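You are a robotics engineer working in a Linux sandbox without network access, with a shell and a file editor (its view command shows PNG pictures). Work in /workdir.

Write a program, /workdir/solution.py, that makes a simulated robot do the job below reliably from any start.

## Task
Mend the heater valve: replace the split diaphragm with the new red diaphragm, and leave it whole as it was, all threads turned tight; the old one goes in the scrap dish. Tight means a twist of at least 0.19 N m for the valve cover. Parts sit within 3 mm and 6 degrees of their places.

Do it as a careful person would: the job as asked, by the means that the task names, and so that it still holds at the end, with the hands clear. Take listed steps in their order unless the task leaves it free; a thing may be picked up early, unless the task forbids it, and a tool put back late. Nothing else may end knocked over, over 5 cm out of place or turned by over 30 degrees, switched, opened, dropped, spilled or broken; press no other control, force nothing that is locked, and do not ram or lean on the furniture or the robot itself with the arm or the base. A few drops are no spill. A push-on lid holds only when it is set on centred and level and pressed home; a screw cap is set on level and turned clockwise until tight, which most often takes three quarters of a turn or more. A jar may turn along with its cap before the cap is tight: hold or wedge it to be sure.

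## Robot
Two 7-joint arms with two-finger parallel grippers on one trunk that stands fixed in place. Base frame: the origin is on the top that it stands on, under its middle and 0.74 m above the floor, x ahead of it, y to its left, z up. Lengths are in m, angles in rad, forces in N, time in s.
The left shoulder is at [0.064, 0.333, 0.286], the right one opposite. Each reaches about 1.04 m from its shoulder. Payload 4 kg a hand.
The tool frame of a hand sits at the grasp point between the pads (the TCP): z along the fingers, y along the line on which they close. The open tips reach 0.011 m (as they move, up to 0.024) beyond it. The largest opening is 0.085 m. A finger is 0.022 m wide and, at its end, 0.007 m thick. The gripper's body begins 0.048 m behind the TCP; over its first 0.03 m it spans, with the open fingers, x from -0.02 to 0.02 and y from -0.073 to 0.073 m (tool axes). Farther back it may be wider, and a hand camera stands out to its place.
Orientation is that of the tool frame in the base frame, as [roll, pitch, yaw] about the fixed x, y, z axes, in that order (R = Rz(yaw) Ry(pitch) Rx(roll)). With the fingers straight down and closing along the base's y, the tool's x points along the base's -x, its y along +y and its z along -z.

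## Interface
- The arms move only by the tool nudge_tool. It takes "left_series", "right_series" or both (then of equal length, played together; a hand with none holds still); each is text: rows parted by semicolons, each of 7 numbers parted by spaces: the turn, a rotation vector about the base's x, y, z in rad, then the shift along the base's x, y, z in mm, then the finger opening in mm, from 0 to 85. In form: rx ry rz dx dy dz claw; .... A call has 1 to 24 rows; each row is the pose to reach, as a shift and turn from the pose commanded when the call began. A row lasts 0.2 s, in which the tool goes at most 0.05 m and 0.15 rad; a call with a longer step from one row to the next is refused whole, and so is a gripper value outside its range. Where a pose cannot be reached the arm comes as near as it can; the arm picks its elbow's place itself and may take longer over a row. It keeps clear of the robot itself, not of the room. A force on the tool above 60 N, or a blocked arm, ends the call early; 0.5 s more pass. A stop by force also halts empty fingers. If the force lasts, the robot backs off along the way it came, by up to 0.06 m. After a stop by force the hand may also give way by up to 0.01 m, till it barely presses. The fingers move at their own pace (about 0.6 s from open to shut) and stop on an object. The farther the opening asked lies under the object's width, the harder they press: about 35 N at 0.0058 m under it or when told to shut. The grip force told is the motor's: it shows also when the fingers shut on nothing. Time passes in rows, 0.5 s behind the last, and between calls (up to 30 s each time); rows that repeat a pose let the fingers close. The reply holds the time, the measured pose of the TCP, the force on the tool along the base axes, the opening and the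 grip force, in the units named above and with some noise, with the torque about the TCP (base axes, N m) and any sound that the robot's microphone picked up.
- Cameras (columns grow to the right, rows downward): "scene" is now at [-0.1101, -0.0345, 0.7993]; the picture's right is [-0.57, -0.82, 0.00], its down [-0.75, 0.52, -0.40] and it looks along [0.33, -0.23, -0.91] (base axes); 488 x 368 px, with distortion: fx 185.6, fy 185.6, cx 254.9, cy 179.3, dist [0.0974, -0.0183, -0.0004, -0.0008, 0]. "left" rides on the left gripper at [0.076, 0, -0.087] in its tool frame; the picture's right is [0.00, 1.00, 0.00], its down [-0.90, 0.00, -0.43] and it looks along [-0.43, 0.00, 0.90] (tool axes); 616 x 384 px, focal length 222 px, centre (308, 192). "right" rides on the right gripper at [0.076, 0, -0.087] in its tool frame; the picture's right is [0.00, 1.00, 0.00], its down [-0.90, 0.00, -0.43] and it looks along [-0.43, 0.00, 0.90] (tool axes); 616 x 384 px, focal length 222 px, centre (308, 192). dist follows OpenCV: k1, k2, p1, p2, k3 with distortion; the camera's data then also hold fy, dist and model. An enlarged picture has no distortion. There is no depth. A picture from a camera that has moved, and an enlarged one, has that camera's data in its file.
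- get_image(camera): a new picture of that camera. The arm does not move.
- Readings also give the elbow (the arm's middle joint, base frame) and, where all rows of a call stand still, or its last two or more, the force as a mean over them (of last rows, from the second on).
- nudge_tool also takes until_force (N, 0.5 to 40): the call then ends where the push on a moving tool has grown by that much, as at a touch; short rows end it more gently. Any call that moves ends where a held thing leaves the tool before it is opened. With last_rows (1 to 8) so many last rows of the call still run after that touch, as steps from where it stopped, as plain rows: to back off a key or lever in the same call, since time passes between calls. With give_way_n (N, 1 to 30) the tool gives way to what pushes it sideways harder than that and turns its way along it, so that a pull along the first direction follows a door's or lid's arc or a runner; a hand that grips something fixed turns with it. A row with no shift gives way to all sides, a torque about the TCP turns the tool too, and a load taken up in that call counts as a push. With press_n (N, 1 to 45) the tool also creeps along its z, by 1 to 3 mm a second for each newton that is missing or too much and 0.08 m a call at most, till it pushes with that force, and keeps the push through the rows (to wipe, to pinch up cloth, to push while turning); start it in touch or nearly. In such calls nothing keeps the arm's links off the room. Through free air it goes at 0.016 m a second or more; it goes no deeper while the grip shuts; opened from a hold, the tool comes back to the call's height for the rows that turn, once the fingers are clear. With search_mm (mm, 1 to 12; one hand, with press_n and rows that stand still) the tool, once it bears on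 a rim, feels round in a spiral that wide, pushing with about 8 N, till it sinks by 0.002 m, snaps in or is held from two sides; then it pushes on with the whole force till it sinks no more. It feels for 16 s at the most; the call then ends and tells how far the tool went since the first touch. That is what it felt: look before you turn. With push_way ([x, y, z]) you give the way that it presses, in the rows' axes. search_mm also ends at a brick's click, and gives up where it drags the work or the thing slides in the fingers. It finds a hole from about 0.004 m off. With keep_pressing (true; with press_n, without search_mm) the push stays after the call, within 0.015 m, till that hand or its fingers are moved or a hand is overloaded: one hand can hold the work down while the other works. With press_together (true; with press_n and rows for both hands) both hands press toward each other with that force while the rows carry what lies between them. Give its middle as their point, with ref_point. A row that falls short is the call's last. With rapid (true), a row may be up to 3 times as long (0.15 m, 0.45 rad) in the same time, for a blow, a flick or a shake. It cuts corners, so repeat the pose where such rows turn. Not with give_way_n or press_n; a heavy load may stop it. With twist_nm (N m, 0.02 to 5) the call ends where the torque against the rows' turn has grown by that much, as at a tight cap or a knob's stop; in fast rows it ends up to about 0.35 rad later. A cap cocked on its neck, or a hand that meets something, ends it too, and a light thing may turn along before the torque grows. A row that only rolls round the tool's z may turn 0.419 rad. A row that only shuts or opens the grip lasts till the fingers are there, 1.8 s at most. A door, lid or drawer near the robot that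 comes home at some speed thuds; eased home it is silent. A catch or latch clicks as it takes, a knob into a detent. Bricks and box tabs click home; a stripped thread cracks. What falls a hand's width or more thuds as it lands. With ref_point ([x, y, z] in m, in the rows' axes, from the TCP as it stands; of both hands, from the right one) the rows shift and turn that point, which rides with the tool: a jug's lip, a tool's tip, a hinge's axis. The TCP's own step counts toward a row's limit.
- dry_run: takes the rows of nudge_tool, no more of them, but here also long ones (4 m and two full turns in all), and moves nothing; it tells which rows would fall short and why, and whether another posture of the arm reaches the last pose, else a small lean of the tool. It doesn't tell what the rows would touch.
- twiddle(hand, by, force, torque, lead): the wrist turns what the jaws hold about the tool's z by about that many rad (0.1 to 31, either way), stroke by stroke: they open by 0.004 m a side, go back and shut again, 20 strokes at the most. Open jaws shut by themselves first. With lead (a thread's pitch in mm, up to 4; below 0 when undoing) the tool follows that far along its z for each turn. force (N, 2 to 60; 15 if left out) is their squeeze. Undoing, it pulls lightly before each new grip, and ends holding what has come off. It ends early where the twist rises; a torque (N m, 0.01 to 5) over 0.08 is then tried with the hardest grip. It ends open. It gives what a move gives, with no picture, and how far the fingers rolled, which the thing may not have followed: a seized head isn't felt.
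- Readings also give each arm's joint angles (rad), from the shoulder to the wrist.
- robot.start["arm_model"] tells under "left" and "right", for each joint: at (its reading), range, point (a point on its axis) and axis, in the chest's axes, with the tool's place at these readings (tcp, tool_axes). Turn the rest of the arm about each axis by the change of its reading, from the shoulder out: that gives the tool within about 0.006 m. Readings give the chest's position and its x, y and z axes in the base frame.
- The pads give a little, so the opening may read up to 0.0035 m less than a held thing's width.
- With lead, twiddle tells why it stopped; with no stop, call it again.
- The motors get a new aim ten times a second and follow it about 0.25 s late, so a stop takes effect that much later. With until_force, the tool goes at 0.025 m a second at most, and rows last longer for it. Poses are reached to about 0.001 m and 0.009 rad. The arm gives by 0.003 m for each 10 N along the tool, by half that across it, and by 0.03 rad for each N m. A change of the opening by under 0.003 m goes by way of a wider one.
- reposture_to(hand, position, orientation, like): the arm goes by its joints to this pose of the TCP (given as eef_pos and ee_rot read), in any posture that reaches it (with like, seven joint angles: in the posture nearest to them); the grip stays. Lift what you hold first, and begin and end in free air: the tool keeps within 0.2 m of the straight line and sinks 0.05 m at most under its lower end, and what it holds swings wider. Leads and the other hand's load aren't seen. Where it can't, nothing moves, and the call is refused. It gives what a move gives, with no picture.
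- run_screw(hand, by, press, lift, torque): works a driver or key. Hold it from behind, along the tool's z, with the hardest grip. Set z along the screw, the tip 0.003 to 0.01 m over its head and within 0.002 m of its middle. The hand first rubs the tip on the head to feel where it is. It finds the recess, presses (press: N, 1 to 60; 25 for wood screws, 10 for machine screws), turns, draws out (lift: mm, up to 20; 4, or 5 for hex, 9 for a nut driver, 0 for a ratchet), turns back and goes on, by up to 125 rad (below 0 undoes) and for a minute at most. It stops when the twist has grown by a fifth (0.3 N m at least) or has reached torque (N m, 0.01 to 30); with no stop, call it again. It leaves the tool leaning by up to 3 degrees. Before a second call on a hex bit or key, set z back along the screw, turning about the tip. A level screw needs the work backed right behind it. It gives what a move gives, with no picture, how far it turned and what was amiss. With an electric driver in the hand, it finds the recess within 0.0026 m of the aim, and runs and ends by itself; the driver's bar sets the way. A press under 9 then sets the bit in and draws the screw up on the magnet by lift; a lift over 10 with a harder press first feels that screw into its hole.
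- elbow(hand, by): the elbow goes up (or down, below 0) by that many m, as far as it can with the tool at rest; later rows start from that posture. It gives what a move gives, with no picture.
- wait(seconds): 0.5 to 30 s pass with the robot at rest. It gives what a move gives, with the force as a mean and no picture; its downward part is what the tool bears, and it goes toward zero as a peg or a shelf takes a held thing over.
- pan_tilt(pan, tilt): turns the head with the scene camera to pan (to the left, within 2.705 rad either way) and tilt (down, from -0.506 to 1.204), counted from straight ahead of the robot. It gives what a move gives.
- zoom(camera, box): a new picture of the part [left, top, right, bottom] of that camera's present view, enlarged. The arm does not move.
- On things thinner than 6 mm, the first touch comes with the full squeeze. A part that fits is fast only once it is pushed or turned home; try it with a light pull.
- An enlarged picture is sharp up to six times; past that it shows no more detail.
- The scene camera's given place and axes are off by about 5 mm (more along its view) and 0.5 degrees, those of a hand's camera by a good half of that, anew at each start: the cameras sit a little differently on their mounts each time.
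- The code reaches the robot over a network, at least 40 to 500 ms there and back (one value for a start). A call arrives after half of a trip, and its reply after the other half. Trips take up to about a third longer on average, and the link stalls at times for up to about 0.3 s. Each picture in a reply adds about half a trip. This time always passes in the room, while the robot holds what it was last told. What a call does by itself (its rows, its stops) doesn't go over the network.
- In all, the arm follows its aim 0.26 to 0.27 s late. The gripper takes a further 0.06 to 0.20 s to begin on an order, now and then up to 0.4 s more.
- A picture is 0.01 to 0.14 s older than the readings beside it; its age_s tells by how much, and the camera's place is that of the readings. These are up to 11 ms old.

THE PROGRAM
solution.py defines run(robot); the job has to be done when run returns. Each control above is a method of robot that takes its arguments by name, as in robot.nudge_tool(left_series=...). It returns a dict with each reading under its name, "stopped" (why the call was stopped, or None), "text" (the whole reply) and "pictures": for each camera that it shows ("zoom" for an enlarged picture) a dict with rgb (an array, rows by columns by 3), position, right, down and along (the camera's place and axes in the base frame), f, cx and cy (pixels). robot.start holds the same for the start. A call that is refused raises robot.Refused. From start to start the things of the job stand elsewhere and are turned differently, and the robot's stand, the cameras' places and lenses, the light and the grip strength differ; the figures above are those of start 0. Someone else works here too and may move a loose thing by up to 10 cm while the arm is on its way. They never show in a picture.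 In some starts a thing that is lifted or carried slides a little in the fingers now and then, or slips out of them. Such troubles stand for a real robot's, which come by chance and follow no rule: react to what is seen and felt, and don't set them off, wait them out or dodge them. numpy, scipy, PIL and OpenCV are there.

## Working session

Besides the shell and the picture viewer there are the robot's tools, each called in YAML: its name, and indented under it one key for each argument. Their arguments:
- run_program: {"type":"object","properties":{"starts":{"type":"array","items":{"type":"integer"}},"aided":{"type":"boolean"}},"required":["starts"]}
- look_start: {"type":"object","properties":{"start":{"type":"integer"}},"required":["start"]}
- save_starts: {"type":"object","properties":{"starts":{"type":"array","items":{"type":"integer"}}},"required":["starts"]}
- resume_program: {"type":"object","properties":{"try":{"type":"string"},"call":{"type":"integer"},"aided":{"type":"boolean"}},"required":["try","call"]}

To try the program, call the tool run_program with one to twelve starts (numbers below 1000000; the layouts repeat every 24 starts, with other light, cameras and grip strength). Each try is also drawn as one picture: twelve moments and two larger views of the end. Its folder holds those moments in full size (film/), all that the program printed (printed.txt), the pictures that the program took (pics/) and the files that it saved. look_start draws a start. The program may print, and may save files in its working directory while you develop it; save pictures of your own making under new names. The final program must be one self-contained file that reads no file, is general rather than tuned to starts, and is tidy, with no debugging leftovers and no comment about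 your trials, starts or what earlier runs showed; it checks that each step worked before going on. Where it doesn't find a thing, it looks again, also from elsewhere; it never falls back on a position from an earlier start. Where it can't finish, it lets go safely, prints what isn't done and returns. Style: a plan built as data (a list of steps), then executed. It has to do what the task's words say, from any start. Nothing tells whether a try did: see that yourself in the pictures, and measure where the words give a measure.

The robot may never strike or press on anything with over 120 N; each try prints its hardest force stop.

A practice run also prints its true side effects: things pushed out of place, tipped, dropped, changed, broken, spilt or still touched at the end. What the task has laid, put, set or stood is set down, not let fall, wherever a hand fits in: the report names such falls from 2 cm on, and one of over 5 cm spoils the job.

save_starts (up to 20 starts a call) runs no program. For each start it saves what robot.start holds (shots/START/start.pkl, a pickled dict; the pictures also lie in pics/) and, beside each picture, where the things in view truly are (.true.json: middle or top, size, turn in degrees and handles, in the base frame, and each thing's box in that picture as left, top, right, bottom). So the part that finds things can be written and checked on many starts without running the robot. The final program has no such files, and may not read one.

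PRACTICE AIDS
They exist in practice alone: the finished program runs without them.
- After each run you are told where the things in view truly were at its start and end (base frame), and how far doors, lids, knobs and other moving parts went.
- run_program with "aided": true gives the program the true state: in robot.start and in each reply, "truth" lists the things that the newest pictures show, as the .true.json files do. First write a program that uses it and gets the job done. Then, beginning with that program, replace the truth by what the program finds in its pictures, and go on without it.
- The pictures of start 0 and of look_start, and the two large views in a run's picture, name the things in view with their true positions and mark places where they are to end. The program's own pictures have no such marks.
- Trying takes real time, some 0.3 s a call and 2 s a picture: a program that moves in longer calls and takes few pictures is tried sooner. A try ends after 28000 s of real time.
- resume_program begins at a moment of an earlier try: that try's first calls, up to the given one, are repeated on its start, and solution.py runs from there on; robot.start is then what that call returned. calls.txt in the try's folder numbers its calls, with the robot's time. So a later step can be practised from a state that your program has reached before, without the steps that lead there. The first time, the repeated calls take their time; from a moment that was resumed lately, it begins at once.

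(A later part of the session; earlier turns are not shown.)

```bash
        yaw = yaw_and_lean(goal[1])[0]
        offsets = np.outer(up + rise, UP) + np.outer(side, heading(yaw)) + np.outer(across, heading(yaw + TURN / 4))
        points, axes = goal[0] + offsets, np.broadcast_to(goal[1], (len(offsets), 3, 3))
        cost = arm.strain(points, axes) - 2 * arm.sight(points, axes, targets).mean(1) + 3 * length(offsets)
        return points[np.argmin(cost)], goal[1]

    def measure(self, part, slack):
        """Fits a part in a close picture of where it should be; gives its pose, or None, and the picture."""
        expected = self.poses[part.name]
        view = self.arm.zoom(hull(part, expected, 0.015))
        pose, quality = fit(part, [view], expected, slack)
        if quality < 0.6:
            guess = self.spot(part, [view])
            if guess is not None:
                other = fit(part, [view], guess, slack)
                pose, quality = max((pose, quality), other, key=lambda result: result[1])
        return (pose if quality > 0.45 else None), view

    def approach(self, part, plan, slack, rise):
        """Goes to look at a part from near the pose that plan gives for working on it, till it is found
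        to lie still; gives that pose."""
        for _ in range(5):
            expected = self.poses[part.name]
            self.arm.travel(self.viewpoint(plan(), hull(part, expected, 0.004), rise))
            pose, view = self.measure(part, slack)
            if pose is None:
                self.search(part)
                continue
            if tilt_of(pose[1][:, 2]) > 0.05:
                pose = self.second_view(part, pose, view, rise)
            self.note(part.name, pose)
            if length(pose[0] - expected[0]) < 0.012 and length(self.arm.aim[0] - plan()[0]) < 0.25:
                return plan()
        raise Trouble(f"the {part.name} could not be measured")

    def second_view(self, part, pose, view, rise):
        """Settles the tilt of a part with a picture from another side."""
        points, axes = around(level_at(pose[0]), hold_on(part, 0.0))
        points = points + 0.1 * UP
        apart = np.abs(wrap(YAWS - yaw_and_lean(self.arm.aim[1])[0]))
        best = np.argmin(self.arm.strain(points, axes) + np.abs(apart - 1.6))
        self.arm.travel(self.viewpoint((points[best], axes[best]), hull(part, pose, 0.004), 0))
        views = [view, self.arm.zoom(hull(part, pose, 0.015))]
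        fits = [fit(part, views, start, TUMBLING) for start in (pose, level_at(pose[0]))]
        better, quality = max(fits, key=lambda result: result[1])
        return better if quality > 0.45 else pose

    # -- choosing how to hold

    def costs(self, pose, hold, skip, opening):
        """The hand's poses round a part, and how hard each is to take and to rise from."""
        points, axes = around(pose, hold)
        strain = self.arm.strain(np.stack([points, points + 0.04 * UP, points + 0.08 * UP]), axes, skip, opening)
        return points, axes, strain.max(0)

    def easiest(self, part, pose, hold, skip):
        """The best of the hand's poses with this hold on the part, and its cost."""
        points, axes, cost = self.costs(pose, hold, skip, clear_opening(part))
        roll = self.arm.roll_at(points, axes)
        cost = cost + 0.02 * np.abs(roll - self.arm.roll) + 0.015 * np.abs(roll)
        best = np.argmin(cost)
        return (points[best], axes[best]), cost[best]

    def stroke(self, hold, way):
        """The best stroke with this hold on the cover: the hand's first pose, the angle, and its cost."""
        points, axes, strain = self.costs(self.poses[COVER.name] if COVER in self.fitted else self.seat_of(COVER),
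                                          hold, ["valve"], clear_opening(COVER))
        roll, steps = self.arm.roll_at(points, axes), round(FLAT / YAWS[1])
        choices = []
        for flats in (1, 2, 3, 4):
            worst = np.max([np.roll(strain + 0.01 * np.abs(roll), -way * k) for k in range(flats * steps + 1)], 0)
            best = np.argmin(worst)
            choices.append(((points[best], axes[best]), flats * FLAT, worst[best] + 0.6 / flats))
        return min(choices, key=lambda choice: choice[2])

    def choose_hold(self, part, destination):
        """The hold that suits both where the part is and where it is to go."""
        def cost(lean):
            hold = hold_on(part, lean)
            total = 0.4 * abs(lean) + self.easiest(part, self.poses[part.name], hold, self.beside(part))[1]
            if destination == "valve" and part is COVER:
                return total + self.stroke(hold, -1)[2]
            if destination == "valve":
                return total + self.easiest(part, self.seat_of(part), hold, ["valve", part.name])[1]
            if destination == "dish":
                return total + self.easiest(part, self.poses["dish"], hold, ["dish", part.name])[1]
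            return total
        return hold_on(part, min(LEANS, key=cost))

    def beside(self, part):
        """The names of the part and of what it lies in, which the fingers may come close to."""
        place = self.poses[part.name][0]
        return [part.name] + [name for name in ("valve", "dish") if length((self.poses[name][0] - place)[:2]) < 0.06]

    # -- taking

    def close_on(self, part, goal):
        """Sinks round the part with open fingers, sees that it is still there, and grips it."""
        arm, pose = self.arm, self.poses[part.name]
        hold = compose(invert(pose), goal)
        arm.travel(raised(goal, height_of(part) - part.bite + 0.03), clear_opening(part))
        if arm.move(goal, step=0.005, until_force=8):
            raise Trouble(f"the fingers met something on the way to the {part.name}")
        pose, quality = fit(part, [arm.zoom(hull(part, pose, 0.012))], pose, SLIDING)
        if quality < 0.4:
            raise Trouble(f"the {part.name} is not between the fingers")
        goal = compose(pose, hold)
        arm.settle(goal[0], 0.0005)
        arm.fingers(SHUT_TIGHT)
        if abs(arm.width - grip_width(part)) > 0.003:
            raise Trouble(f"the fingers did not get the {part.name}")
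        return pose

    def take_up(self, part, pose):
        """Takes note that the part gripped at this pose is in the hand, and lifts it clear."""
        arm = self.arm
        point, axes = compose(invert(arm.pose), pose)
        arm.held, arm.in_hand = part, (point * [1, 0, 1], axes)
        in_valve = "valve" in self.beside(part)
        if part in self.fitted:
            self.fitted.remove(part)
        self.note(part.name, pose)
        clear = self.room.things["valve"][-1][4] + CLEARANCE + 0.004 if in_valve else CARRY_HEIGHT
        goal = raised(arm.aim, max(clear, CARRY_HEIGHT) - pose[0][2])
        if arm.move(raised(arm.aim, 0.015), step=0.003, until_force=8) or arm.move(goal, step=0.012):
            raise Trouble(f"the {part.name} does not come away")

    def take(self, part, destination):
        if self.arm.held is part:
            return
        rise = height_of(part) - part.bite + 0.03
        if self.arm.width < clear_opening(part) - 0.004:
            self.arm.fingers(clear_opening(part))

        def plan():
            return self.easiest(part, self.poses[part.name], self.choose_hold(part, destination), self.beside(part))[0]

        if part in self.fitted:
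            goal = self.approach(self.valve, plan, SLIDING, rise)
        else:
            goal = self.approach(part, plan, TUMBLING, rise)
        self.take_up(part, self.close_on(part, goal))

    def check_hold(self):
        """Sees how the part lies in the fingers; gives the hand's pose in the part's frame."""
        arm, part = self.arm, self.arm.held
        view = arm.zoom(hull(part, compose(arm.pose, arm.in_hand), 0.015))
        results = []
        for sunk in (0.0, 0.006, 0.012):
            within = compose(invert(arm.pose), raised(compose(arm.pose, arm.in_hand), -sunk))
            results.append(fit(part, [view], arm.pose, SLIPPING, within))
            if results[-1][1] > 0.7:
                break
        pose, quality = max(results, key=lambda result: result[1])
        if quality < 0.4:
            raise Trouble(f"the {part.name} is not seen in the fingers")
        arm.in_hand = compose(invert(arm.pose), pose)
        return invert(arm.in_hand)

    # -- putting

    def upright_over(self, point):
        """The hand's pose, near its present one, that holds the part upright with its foot at the point."""
        axes = tipped_to((self.arm.aim[1] @ self.arm.in_hand[1])[:, 2]).T @ self.arm.aim[1]
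        return point - axes @ self.arm.in_hand[0], axes

    def lower(self, depth, step):
        """Sinks till the held part touches, or its foot is at this height; gives the foot's height."""
        arm = self.arm
        arm.move(raised(arm.aim, depth - compose(arm.aim, arm.in_hand)[0][2]), step=step, until_force=3)
        return compose(arm.pose, arm.in_hand)[0][2]

    def let_go(self):
        arm, part = self.arm, self.arm.held
        pose = compose(arm.pose, arm.in_hand)
        arm.held = None
        self.note(part.name, level_at(pose[0]))
        arm.fingers(clear_opening(part))
        arm.move(raised(arm.aim, height_of(part) - part.bite + 0.03), step=0.01)

    def set_down(self, floor, skip):
        """Sets the held part down with its foot at this point."""
        arm, part = self.arm, self.arm.held
        goal, _ = self.easiest(part, level_at(floor), invert(arm.in_hand), skip)
        arm.travel(raised(goal, CARRY_HEIGHT - floor[2]))
        self.check_hold()
        goal = self.upright_over(floor)
        if arm.move(raised(goal, 0.008), step=0.005, until_force=4) or self.lower(floor[2] - 0.006, 0.001) > floor[2] + 0.004:
            raise Trouble(f"the {part.name} met something before the place where it was to stand")
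        self.let_go()

    def free_place(self):
        """A bare, level place near the valve, clear of all things, that the hand can get at."""
        arm, part = self.arm, self.arm.held
        room = sum(ndimage.distance_transform_edt(self.surface == height) for height in SURFACES.values()) * CELL
        places = (GRID + np.nan_to_num(self.surface)[..., None] * UP)[::4, ::4]
        spare = room[::4, ::4] - part.posts[0][0]
        places, spare = places[spare > 0.012], spare[spare > 0.012]
        apart = self.room.distance(places) - part.posts[0][0]
        cost = (length(places - self.poses["valve"][0]) + 4 * np.maximum(0.035 - spare, 0)
                + 4 * np.maximum(0.075 - apart, 0) + np.where(apart < 0.03, np.inf, 0))
        best = np.argsort(cost)[:60]
        best = best[np.isfinite(cost[best])]
        if not len(best):
            raise Trouble(f"no free place for the {part.name} is seen")
        hold = invert(arm.in_hand)
        return places[min(best, key=lambda k: cost[k] + self.easiest(part, level_at(places[k]), hold, ())[1])]

    def set_aside(self):
        self.look()
        self.set_down(self.free_place(), ())

    def insert(self, part, plan):
        """Lowers the held part onto its seat in the valve, trying a little aside if it catches."""
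        arm = self.arm
        top = self.room.things["valve"][-1][4]
        sunk = part.seat + (THREAD_LENGTH if part is COVER else 0)
        rise = top + CLEARANCE + 0.006 - part.seat
        self.check_hold()
        arm.travel(raised(self.approach(OPEN, plan, SLIDING, rise), rise))
        for miss in [np.zeros(3), np.zeros(3), *(0.0008 * ROUND[::24])]:
            self.check_hold()
            goal = self.upright_over(self.seat_of(part)[0] * [1, 1, 0] + miss + (top + 0.003) * UP)
            arm.move(goal, step=0.006)
            arm.settle(goal[0])
            if self.lower(sunk - 0.004, 0.002 if part is COVER else 0.001) < sunk + 0.002:
                return
            arm.move(raised(goal, 0.006), step=0.006)
        raise Trouble(f"the {part.name} does not go in")

    # -- turning the cover

    def turn(self, angle, press=0.0, pace=ROW_TURN, **options):
        """Turns the gripped cover about the valve's axis, following its thread; tells if it was stopped."""
        arm, centre = self.arm, self.poses["valve"][0]
        start, tool = arm.aim, arm.aim[1][:, 2]
        give = -press * 0.00015 * (UP + tool * tool[2])
        count = int(np.ceil(abs(angle) / pace))
        poses = []
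        for part in np.linspace(0, angle, count + 1):
            spin = turn_by(part * UP)
            poses.append((centre + spin @ (start[0] + give - centre) + part / TURN * THREAD_PITCH * UP, spin @ start[1]))
        stopped = arm.play(poses + [(poses[-1][0] - spin @ give, poses[-1][1])] * (press > 0), **options)
        self.turned += wrap(turn_of(arm.pose[1] @ start[1].T)[2] - angle / 2) + angle / 2
        return stopped

    def regrip(self, angle):
        """Lets go of the cover, turns the hand by this angle, and grips again."""
        arm, centre = self.arm, self.poses["valve"][0]
        arm.fingers(clear_opening(COVER))
        start = arm.aim
        spins = turn_by(np.linspace(0, angle, int(np.ceil(abs(angle) / ROW_TURN)) + 1)[1:, None] * UP)
        if arm.play([(centre + spin @ (start[0] - centre), spin @ start[1]) for spin in spins]):
            raise Trouble("the hand met something as it turned back")
        arm.fingers(SHUT_TIGHT)
        if abs(arm.width - grip_width(COVER)) > 0.003:
            raise Trouble("the fingers did not get the cover")

    def caught(self):
        """Pulls lightly at the gripped cover and tells whether its thread holds it."""
        arm, start = self.arm, self.arm.aim
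        arm.rest()
        before = arm.force[2]
        arm.play([raised(start, 0.002)] * 5)
        pull = before - arm.force[2]
        arm.move(start)
        return pull > 3.5

    def grip_cover(self, way):
        """Grips the cover on the valve for strokes this way round; gives their angle."""
        hold = min((hold_on(COVER, lean) for lean in LEANS),
                   key=lambda hold: self.stroke(hold, way)[2] + 0.4 * abs(yaw_and_lean(hold[1])[1]))
        self.approach(SHUT, lambda: self.stroke(hold, way)[0], FREE, 0.05)
        risen = max(self.poses["valve"][0][2], 0)
        self.note("valve", level_at(self.poses["valve"][0] * [1, 1, 0]))
        self.poses[COVER.name] = raised(self.seat_of(COVER), risen)
        goal, angle, _ = self.stroke(hold, way)
        self.in_grip = compose(invert(goal), self.poses[COVER.name])
        self.close_on(COVER, goal)
        return angle

    # -- the steps

    def look_over_table(self):
        """Draws both hands back, finds the valve and the leaflet, and chooses the hand that works."""
        views = [arm.first_view for arm in self.arms]
        for arm in self.arms:
            arm.move(raised(arm.aim, max(PARK_HEIGHT - arm.aim[0][2], 0)))
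        bearings = [0.7 * arm.bearing(arm.aim[0])[1] for arm in self.arms]
        for roll in (1.5, 0.0, -1.5):
            for arm, bearing in zip(self.arms, bearings):
                yaw = bearing + roll * np.sign(arm.roll if roll > 0 else arm.roll * -roll or 1)
                arm.travel((arm.over(PARK_RADIUS, bearing, PARK_HEIGHT), hand_axes(yaw, 0.0)))
                views.append(arm.look())
        self.room.leaflet = find_leaflet(views)
        for view in views:
            view.screens.update(self.room.screens())
        valve = self.spot(SHUT, views)
        if valve is None:
            raise Trouble("the valve is not to be seen")
        self.arm, idle = sorted(self.arms, key=lambda arm: arm.bearing(valve[0])[0])
        self.note("valve", valve)
        for view in views:
            self.chart(view)
        for thing in (NEW, "dish"):
            pose = self.spot(thing, views)
            if pose is not None:
                self.note(getattr(thing, "name", thing), pose)
        self.make_way(idle)
        for thing in (NEW, "dish"):
            if getattr(thing, "name", thing) not in self.poses:
                self.search(thing)
                self.make_way(idle)

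    def make_way(self, idle):
        """Swings the idle hand outward no farther than the work needs."""
        bearings = idle.bearing(idle.aim[0])[1] + np.sign(idle.shoulder[1]) * np.linspace(0, 1, 11)
        points = idle.over(PARK_RADIUS, bearings, PARK_HEIGHT)
        places = np.array([pose[0] for pose in self.poses.values()])
        apart = length((points[:, None] - places)[..., :2]).min(1)
        best = np.argmax(np.minimum(apart, 0.21))
        self.room.things.pop("idle hand", None)
        if best:
            idle.travel((points[best], turn_by((bearings[best] - bearings[0]) * UP) @ idle.aim[1]))
        camera = compose(idle.pose, idle.camera)[0]
        self.room.things["idle hand"] = [(*idle.pose[0][:2], 0.08, PARK_HEIGHT - 0.015, 0.8),
                                         (*camera[:2], 0.035, camera[2] - 0.03, camera[2] + 0.1)]

    def check_camera(self):
        """Finds how the hand's camera sits, from pictures of the valve from several sides."""
        arm, views = self.arm, []
        side = np.copysign(1, arm.roll)
        for roll, rise in ((1.6, 0.2), (1.6, 0.055), (0.0, 0.055), (-1.6, 0.055), (-0.8, 0.16)):
            def plan():
                seat = self.seat_of(COVER)
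                yaw = arm.bearing(seat[0])[1] + side * roll
                poses = [compose((seat[0], turn_by((yaw + more) * UP)), hold_on(COVER, lean))
                         for more in (0, -0.3, 0.3) for lean in (0.0, 0.2, 0.4)]
                return min(poses, key=lambda pose: arm.strain(*raised(pose, rise)))

            arm.travel(self.viewpoint(plan(), hull(SHUT, self.poses["valve"], 0.01), rise))
            pose, view = self.measure(SHUT, FREE)
            if pose is None:
                self.search(SHUT)
                raise Trouble("the valve was not where it had been seen")
            self.note("valve", level_at(pose[0] * [1, 1, 0]))
            views.append(view)
        mount, pose, error = calibrate(views, self.poses["valve"])
        if error > 0.0004:
            raise Trouble("the pictures of the valve do not agree")
        arm.mount[:] = mount
        self.note("valve", pose)

    def unscrew_cover(self):
        arm = self.arm
        if COVER not in self.fitted:
            return
        angle = self.grip_cover(1)
        for stroke in range(round(4 * TURN / angle)):
            if stroke:
                self.regrip(-angle)
            if (self.turn(FLAT, press=10 * (stroke == 0), pace=ROW_TURN / (1 + (stroke == 0)))
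                    or angle > FLAT and self.turn(angle - FLAT)):
                raise Trouble("the hand was stopped while it turned the cover")
            if not self.caught():
                return self.take_up(COVER, compose(arm.pose, self.in_grip))
        raise Trouble("the cover does not come off")

    def put_aside(self, part):
        self.take(part, "table")
        self.set_aside()

    def scrap(self, part):
        arm = self.arm
        self.take(part, "dish")
        for _ in range(4):
            dish = self.poses["dish"]
            goal, _ = self.easiest(part, dish, invert(arm.in_hand), ["dish"])
            arm.travel(self.viewpoint(goal, dish[0] + 0.085 * ROUND[::6], CARRY_HEIGHT))
            self.search("dish")
            if length(self.poses["dish"][0] - dish[0]) < 0.025:
                break
        self.set_down(self.poses["dish"][0] + DISH_FLOOR * UP, ["dish"])

    def fit_in(self, part):
        self.take(part, "valve")
        self.insert(part, lambda: self.easiest(part, self.seat_of(part), invert(self.arm.in_hand), ["valve"])[0])
        self.let_go()
        pose, _ = self.measure(part, TUMBLING)
        if pose is None or length(pose[0] - self.seat_of(part)[0]) > 0.003 or tilt_of(pose[1][:, 2]) > 0.06:
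            raise Trouble(f"the {part.name} does not sit right")
        self.fitted.append(part)
        self.note(part.name, pose)

    def screw_on_cover(self):
        arm = self.arm
        if COVER in self.fitted:
            angle = self.grip_cover(-1)
        else:
            self.take(COVER, "valve")
            self.insert(COVER, lambda: self.stroke(invert(arm.in_hand), -1)[0])
            angle = self.stroke(invert(arm.in_hand), -1)[1]
            arm.held, self.turned = None, 0.0
            self.fitted.append(COVER)
            self.note(COVER.name, self.seat_of(COVER))
        for stroke in range(round(4 * TURN / angle)):
            if stroke:
                self.regrip(angle)
            if self.turn(-angle, press=4, twist_nm=0.12):
                return self.tighten()
        raise Trouble("the cover does not get tight")

    def tighten(self):
        """Turns the gripped cover on in small steps, pressing the valve to the table, till it is tight."""
        arm, centre = self.arm, self.poses["valve"][0]
        tool = arm.aim[1][:, 2]
        arm.move((arm.aim[0] - 8 * 0.00015 * (UP + tool * tool[2]), arm.aim[1]))
        for _ in range(20):
            arm.rest()
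            twist = arm.twist_about(centre)
            if abs(twist) > TIGHT_AIM:
                break
            self.turn(-0.03)
        else:
            raise Trouble("the cover does not get tight")
        arm.fingers(clear_opening(COVER))
        arm.move(raised(arm.aim, 0.05), step=0.01)

    def withdraw(self):
        self.arm.move(raised(self.arm.aim, 0.1))

    def recover(self):
        """After trouble: forgets what has slipped out, and gets the hand clear of the work."""
        arm = self.arm
        if arm is None:
            return
        if arm.held and arm.width < arm.held.posts[-1][0]:
            part, arm.held = arm.held, None
            self.note(part.name, level_at(compose(arm.pose, arm.in_hand)[0] * [1, 1, 0]))
        if not arm.held:
            arm.fingers(max(arm.width, clear_opening(COVER)))
        arm.move(raised(arm.aim, max(0.17 - arm.aim[0][2], 0)), step=0.01)


PLAN = [
    ("look over the table", Repair.look_over_table),
    ("check the hand's camera", Repair.check_camera),
    ("unscrew the cover", Repair.unscrew_cover),
    ("put the cover aside", Repair.put_aside, COVER),
    ("put the push pin aside", Repair.put_aside, PIN),
    ("lay the split diaphragm in the scrap dish", Repair.scrap, OLD),
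    ("fit the red diaphragm", Repair.fit_in, NEW),
    ("fit the push pin", Repair.fit_in, PIN),
    ("screw the cover on tight", Repair.screw_on_cover),
    ("take the hand clear", Repair.withdraw),
]
ATTEMPTS = 4


def run(robot):
    repair = Repair(robot)
    for index, (title, step, *arguments) in enumerate(PLAN):
        for _ in range(ATTEMPTS):
            try:
                step(repair, *arguments)
                break
            except (Trouble, robot.Refused) as trouble:
                print(f"{title}: {trouble}")
                repair.recover()
        else:
            print("Not done: " + "; ".join(entry[0] for entry in PLAN[index:]))
            return
    print("The valve is mended.")
E
cat > dev/hooks.py <<'E'

# ======== development log (not part of the final program)
import json as _json, time as _time, traceback as _tb
np.set_printoptions(precision=4, suppress=True, linewidth=250)
_LOG = open('log.txt', 'w'); _T = {}; _N = [0]; _J = []
def log(*a): print(*a, file=_LOG, flush=True)
def _mm(v): return np.round(np.asarray(v) * 1000, 1).tolist()
_TN = {'valve': 'heater valve'}
def _truth(part):
    t = _T.get(_TN.get(part.name, part.name))
    if not t: return ''
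    c = np.array(t['centre']); c[2] -= t['size'][2] / 2 if t['tilt'] < 3 else height_of(part) / 2
    return c, t['tilt']
class _Spy:
    def __init__(s, r): s.r = r; s.start = r.start; s.Refused = r.Refused; s.see(r.start)
    def see(s, r):
        for t in r.get('truth') or []: _T[t['name']] = t
    def __getattr__(s, n):
        def call(**k):
            _N[0] += 1; r = getattr(s.r, n)(**k); s.see(r)
            h = k.get('camera') or k.get('hand') or ('left' if 'left_series' in k else 'right')
            if n in ('zoom', 'get_image'):
                a = _J[0].arms[h != 'left']
                log(f'  {_N[0]} {n} {h}')
                open('views.jsonl', 'a').write(_json.dumps(dict(n=_N[0], hand=h, width=a.width, held=a.held and a.held.name, mount=a.mount.tolist(), truth=list(_T.values()), fitted=[p.name for p in _J[0].fitted])) + '\n')
            elif h + '_eef_pos' in r:
                R = Rotation.from_euler('xyz', r[h + '_ee_rot']).as_matrix(); y, l = yaw_and_lean(R)
                o = {x: v for x, v in k.items() if 'series' not in x}; rows = k.get(h + '_series', '').count(';') + 1
                log(f"  {_N[0]} {n[:5]} {h[0]} x{rows} {o or ''} t{r['time']} p{_mm(r[h+'_eef_pos'])} y{np.degrees(y):.0f} l{np.degrees(l):.1f} F{r[h+'_wrist_force']} M{r[h+'_moment']} w{r[h+'_grip_width']} g{r[h+'_gripper_force']} q{np.round(r[h+'_joint angles'],1).tolist()}",
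                    ('STOP ' + r['stopped'][:150]) if r['stopped'] else '', *['HEARD ' + x for x in r['text'].split('\n') if 'sound' in x.lower() or 'heard' in x.lower()])
            return r
        return call
_fit = fit
def fit(part, views, frame, slack, within=None, **k):
    pose, q = _fit(part, views, frame, slack, within, **k); t = _truth(part)
    log(f'    fit {part.name} {"hand" if within else ""} q{q:.2f} at{_mm(pose[0])} tilt{np.degrees(tilt_of(pose[1][:,2])):.1f}', f'err{_mm(pose[0]-t[0])} T{t[1]}' if t else '',
        f'inhand{_mm(compose(invert(frame),pose)[0])} a{np.degrees(yaw_and_lean(pose[1].T@frame[1])[1]):.1f}' if within else '')
    return pose, q
_cal = calibrate
def calibrate(views, valve):
    r = _cal(views, valve); log('    calibrate', _mm(r[0]), _mm(r[1][0]), _mm(r[2])); return r
def _wrap(name):
    f = getattr(Repair, name)
    def g(self, *a, **k):
        t0 = _time.process_time(); r = f(self, *a, **k)
        log(f'    {name}', getattr(a[0], 'name', a[0]) if a and not isinstance(a[0], np.ndarray) else '', '->', _mm(r[0]) if isinstance(r, tuple) else r, f'{_time.process_time()-t0:.1f}s'); return r
    setattr(Repair, name, g)
for _n in ('spot', 'free_place', 'caught', 'lower'): _wrap(_n)
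_init = Repair.__init__
def _i(self, robot): _J.append(self); _init(self, robot)
Repair.__init__ = _i
def _step(title, f):
    def g(self, *a):
        log('==', title)
        try: f(self, *a)
        except Exception as e: log('!!', repr(e), [x.name for x in _tb.extract_tb(e.__traceback__)][1:]); raise
    return g
PLAN = [(e[0], _step(e[0], e[1]), *e[2:]) for e in PLAN]
_run = run
def run(robot):
    _run(_Spy(robot)); log('cpu', _time.process_time(), 'calls', _N[0])
E
cat > build.sh <<'E'
#!/bin/bash
# build.sh [dev]
cd /workdir; cat src/[0-9]*.py > solution.py; [ "$1" = dev ] && cat dev/hooks.py >> solution.py
python -c "import ast;ast.parse(open('solution.py').read())"; wc -l solution.py
E
chmod +x build.sh; ./build.sh dev
```

```text
1392 solution.py
```

run_program:
  starts: [36]
  aided: true

```text
start 36: the program ran to its end; ended at 451 s after 299 calls; force stops 0; side effects: none; picture: runs/014_start36/film.png
truly, at the start (base frame, m): heater valve middle [0.326, 0.203, 0.028], turned 151.0 degrees; red diaphragm middle [0.509, 0.202, 0.017], turned 7.0 degrees; push pin middle [0.326, 0.203, 0.081], turned 151.0 degrees; valve cover middle [0.326, 0.203, 0.072], turned 151.0 degrees; scrap top [0.13, 0.176, 0.004], turned -164.0 degrees; heater valve leaflet middle [0.357, -0.107, 0.133], turned -169.0 degrees; repair mat middle [0.54, 0.175, 0.004], turned 180.0 degrees; scrap dish middle [0.13, 0.176, 0.01], turned -164.0 degrees
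truly, at the end (base frame, m): heater valve middle [0.325, 0.203, 0.028], turned 152.0 degrees; red diaphragm middle [0.325, 0.202, 0.059], turned 9.0 degrees; push pin middle [0.582, 0.334, 0.028], turned 175.0 degrees; valve cover middle [0.454, 0.335, 0.027], turned 0.0 degrees; split diaphragm middle [0.133, 0.177, 0.013], turned 77.0 degrees; scrap top [0.13, 0.176, 0.004], turned -164.0 degrees; scrap dish middle [0.13, 0.176, 0.01], turned -164.0 degrees; repair mat middle [0.54, 0.175, 0.004], turned -180.0 degrees; heater valve leaflet middle [0.357, -0.107, 0.133], turned -169.0 degrees
fit the red diaphragm: the red diaphragm does not sit right
fit the red diaphragm: the red diaphragm does not sit right
fit the red diaphragm: the red diaphragm does not go in
fit the red diaphragm: the red diaphragm does not sit right
Not done: fit the red diaphragm; fit the push pin; screw the cover on tight; take the hand clear
```

```bash
cd /workdir; wc -l src/*; ls runs/014_start36; cut -c1-200 runs/014_start36/log.txt | sed -e 's/ q\[.*\]//' | awk '/== unscrew/{exit} {print}'
```

```text
   92 src/00_head.py
   79 src/10_parts.py
  267 src/20_vision.py
  268 src/40_arm.py
  625 src/50_job.py
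 1331 total
calls.txt
film
film.png
log.txt
pics
printed.txt
solution.py
views.jsonl
== look over the table
  1 nudge l x3  t1.5 p[453.0, 600.1, 379.7] y-180 l0.1 F[-0.3, 0.8, -0.8] M[0.02, -0.03, 0.0] w0.085 g0.1 
  2 nudge r x3  t2.8 p[376.2, 2.5, 380.5] y-180 l0.1 F[1.0, 0.3, -0.1] M[0.02, 0.01, 0.01] w0.0852 g0.0 
  3 nudge l x11  t5.7 p[378.3, 472.7, 380.2] y110 l-0.0 F[-0.7, 0.1, 0.1] M[0.03, 0.0, -0.02] w0.085 g0.0 
  4 get_image left
  5 nudge r x10  t8.8 p[354.9, -141.8, 380.1] y118 l0.1 F[0.1, -0.5, 0.3] M[0.03, 0.04, 0.01] w0.0852 g0.1 
  6 get_image right
  7 nudge l x14  t12.6 p[379.0, 473.7, 379.6] y24 l0.2 F[0.2, 0.2, -0.5] M[-0.04, 0.02, -0.01] w0.085 g0.2 
  8 get_image left
  9 nudge r x14  t16.4 p[354.8, -142.0, 379.6] y32 l0.0 F[0.1, -0.1, 0.1] M[0.03, 0.02, -0.02] w0.0852 g0.1 
  10 get_image right
  11 nudge l x14  t20.2 p[379.4, 473.5, 380.5] y-62 l0.0 F[0.9, 1.0, 0.4] M[0.01, 0.02, -0.03] w0.085 g0.2 
  12 get_image left
  13 nudge r x14  t24.1 p[354.7, -141.8, 380.2] y118 l-0.1 F[-0.5, -0.8, -0.1] M[-0.03, 0.0, 0.0] w0.0852 g0.1 
  14 get_image right
    spot valve -> [326.0, 210.0, 0.0] 0.7s
    spot red diaphragm -> [510.0, 202.0, 4.0] 1.5s
    spot dish -> [130.0, 178.0, 0.0] 2.7s
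== check the hand's camera
  15 nudge l x10  t38.9 p[325.1, 209.8, 302.3] y-116 l0.2 F[-0.1, 0.7, -0.8] M[0.03, 0.03, 0.01] w0.085 g0.1 
  16 zoom left
    fit valve  q0.78 at[327.9, 202.1, -2.8] tilt0.0 err[1.9, -0.9, -2.8] T0 
  17 nudge l x5  t41.1 p[328.0, 203.0, 157.5] y-117 l0.1 F[-0.2, -0.7, 0.6] M[-0.02, -0.04, 0.01] w0.085 g0.1 
  18 zoom left
    fit valve  q0.79 at[327.0, 201.3, -2.8] tilt0.0 err[1.0, -1.7, -2.8] T0 
  19 nudge l x15  t45.3 p[326.7, 201.8, 157.5] y-26 l-0.1 F[-0.1, 0.1, -0.9] M[0.0, 0.0, 0.02] w0.085 g0.1 
  20 zoom left
    fit valve  q0.87 at[326.6, 203.5, -2.3] tilt0.0 err[0.6, 0.5, -2.3] T0 
  21 nudge l x15  t49.5 p[325.7, 203.1, 157.5] y66 l-0.0 F[0.0, -0.2, 0.4] M[-0.03, 0.0, -0.01] w0.085 g0.1 
  22 zoom left
    fit valve  q0.75 at[324.0, 202.6, -2.7] tilt0.0 err[-2.0, -0.4, -2.7] T0 
  23 nudge l x8  t52.3 p[323.3, 202.6, 263.5] y20 l-0.0 F[0.3, -0.3, 0.3] M[0.03, 0.0, -0.02] w0.085 g0.1 
  24 zoom left
    fit valve  q0.80 at[324.4, 203.8, -2.1] tilt0.0 err[-1.6, 0.8, -2.1] T0 
    fit valve  q0.78 at[327.9, 202.1, -2.8] tilt0.0 err[1.9, -0.9, -2.8] T0 
    fit valve  q0.79 at[327.0, 201.3, -2.8] tilt0.0 err[1.0, -1.7, -2.8] T0 
    fit valve  q0.87 at[326.6, 203.5, -2.3] tilt0.0 err[0.6, 0.5, -2.3] T0 
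    fit valve  q0.75 at[324.0, 202.6, -2.7] tilt0.0 err[-2.0, -0.4, -2.7] T0 
    fit valve  q0.80 at[324.4, 203.8, -2.1] tilt0.0 err[-1.6, 0.8, -2.1] T0 
    calibrate [1.0, 2.6, -2.1, 6.8, 3.3, -0.2] [325.5, 202.1, 0.0] 0.1
```

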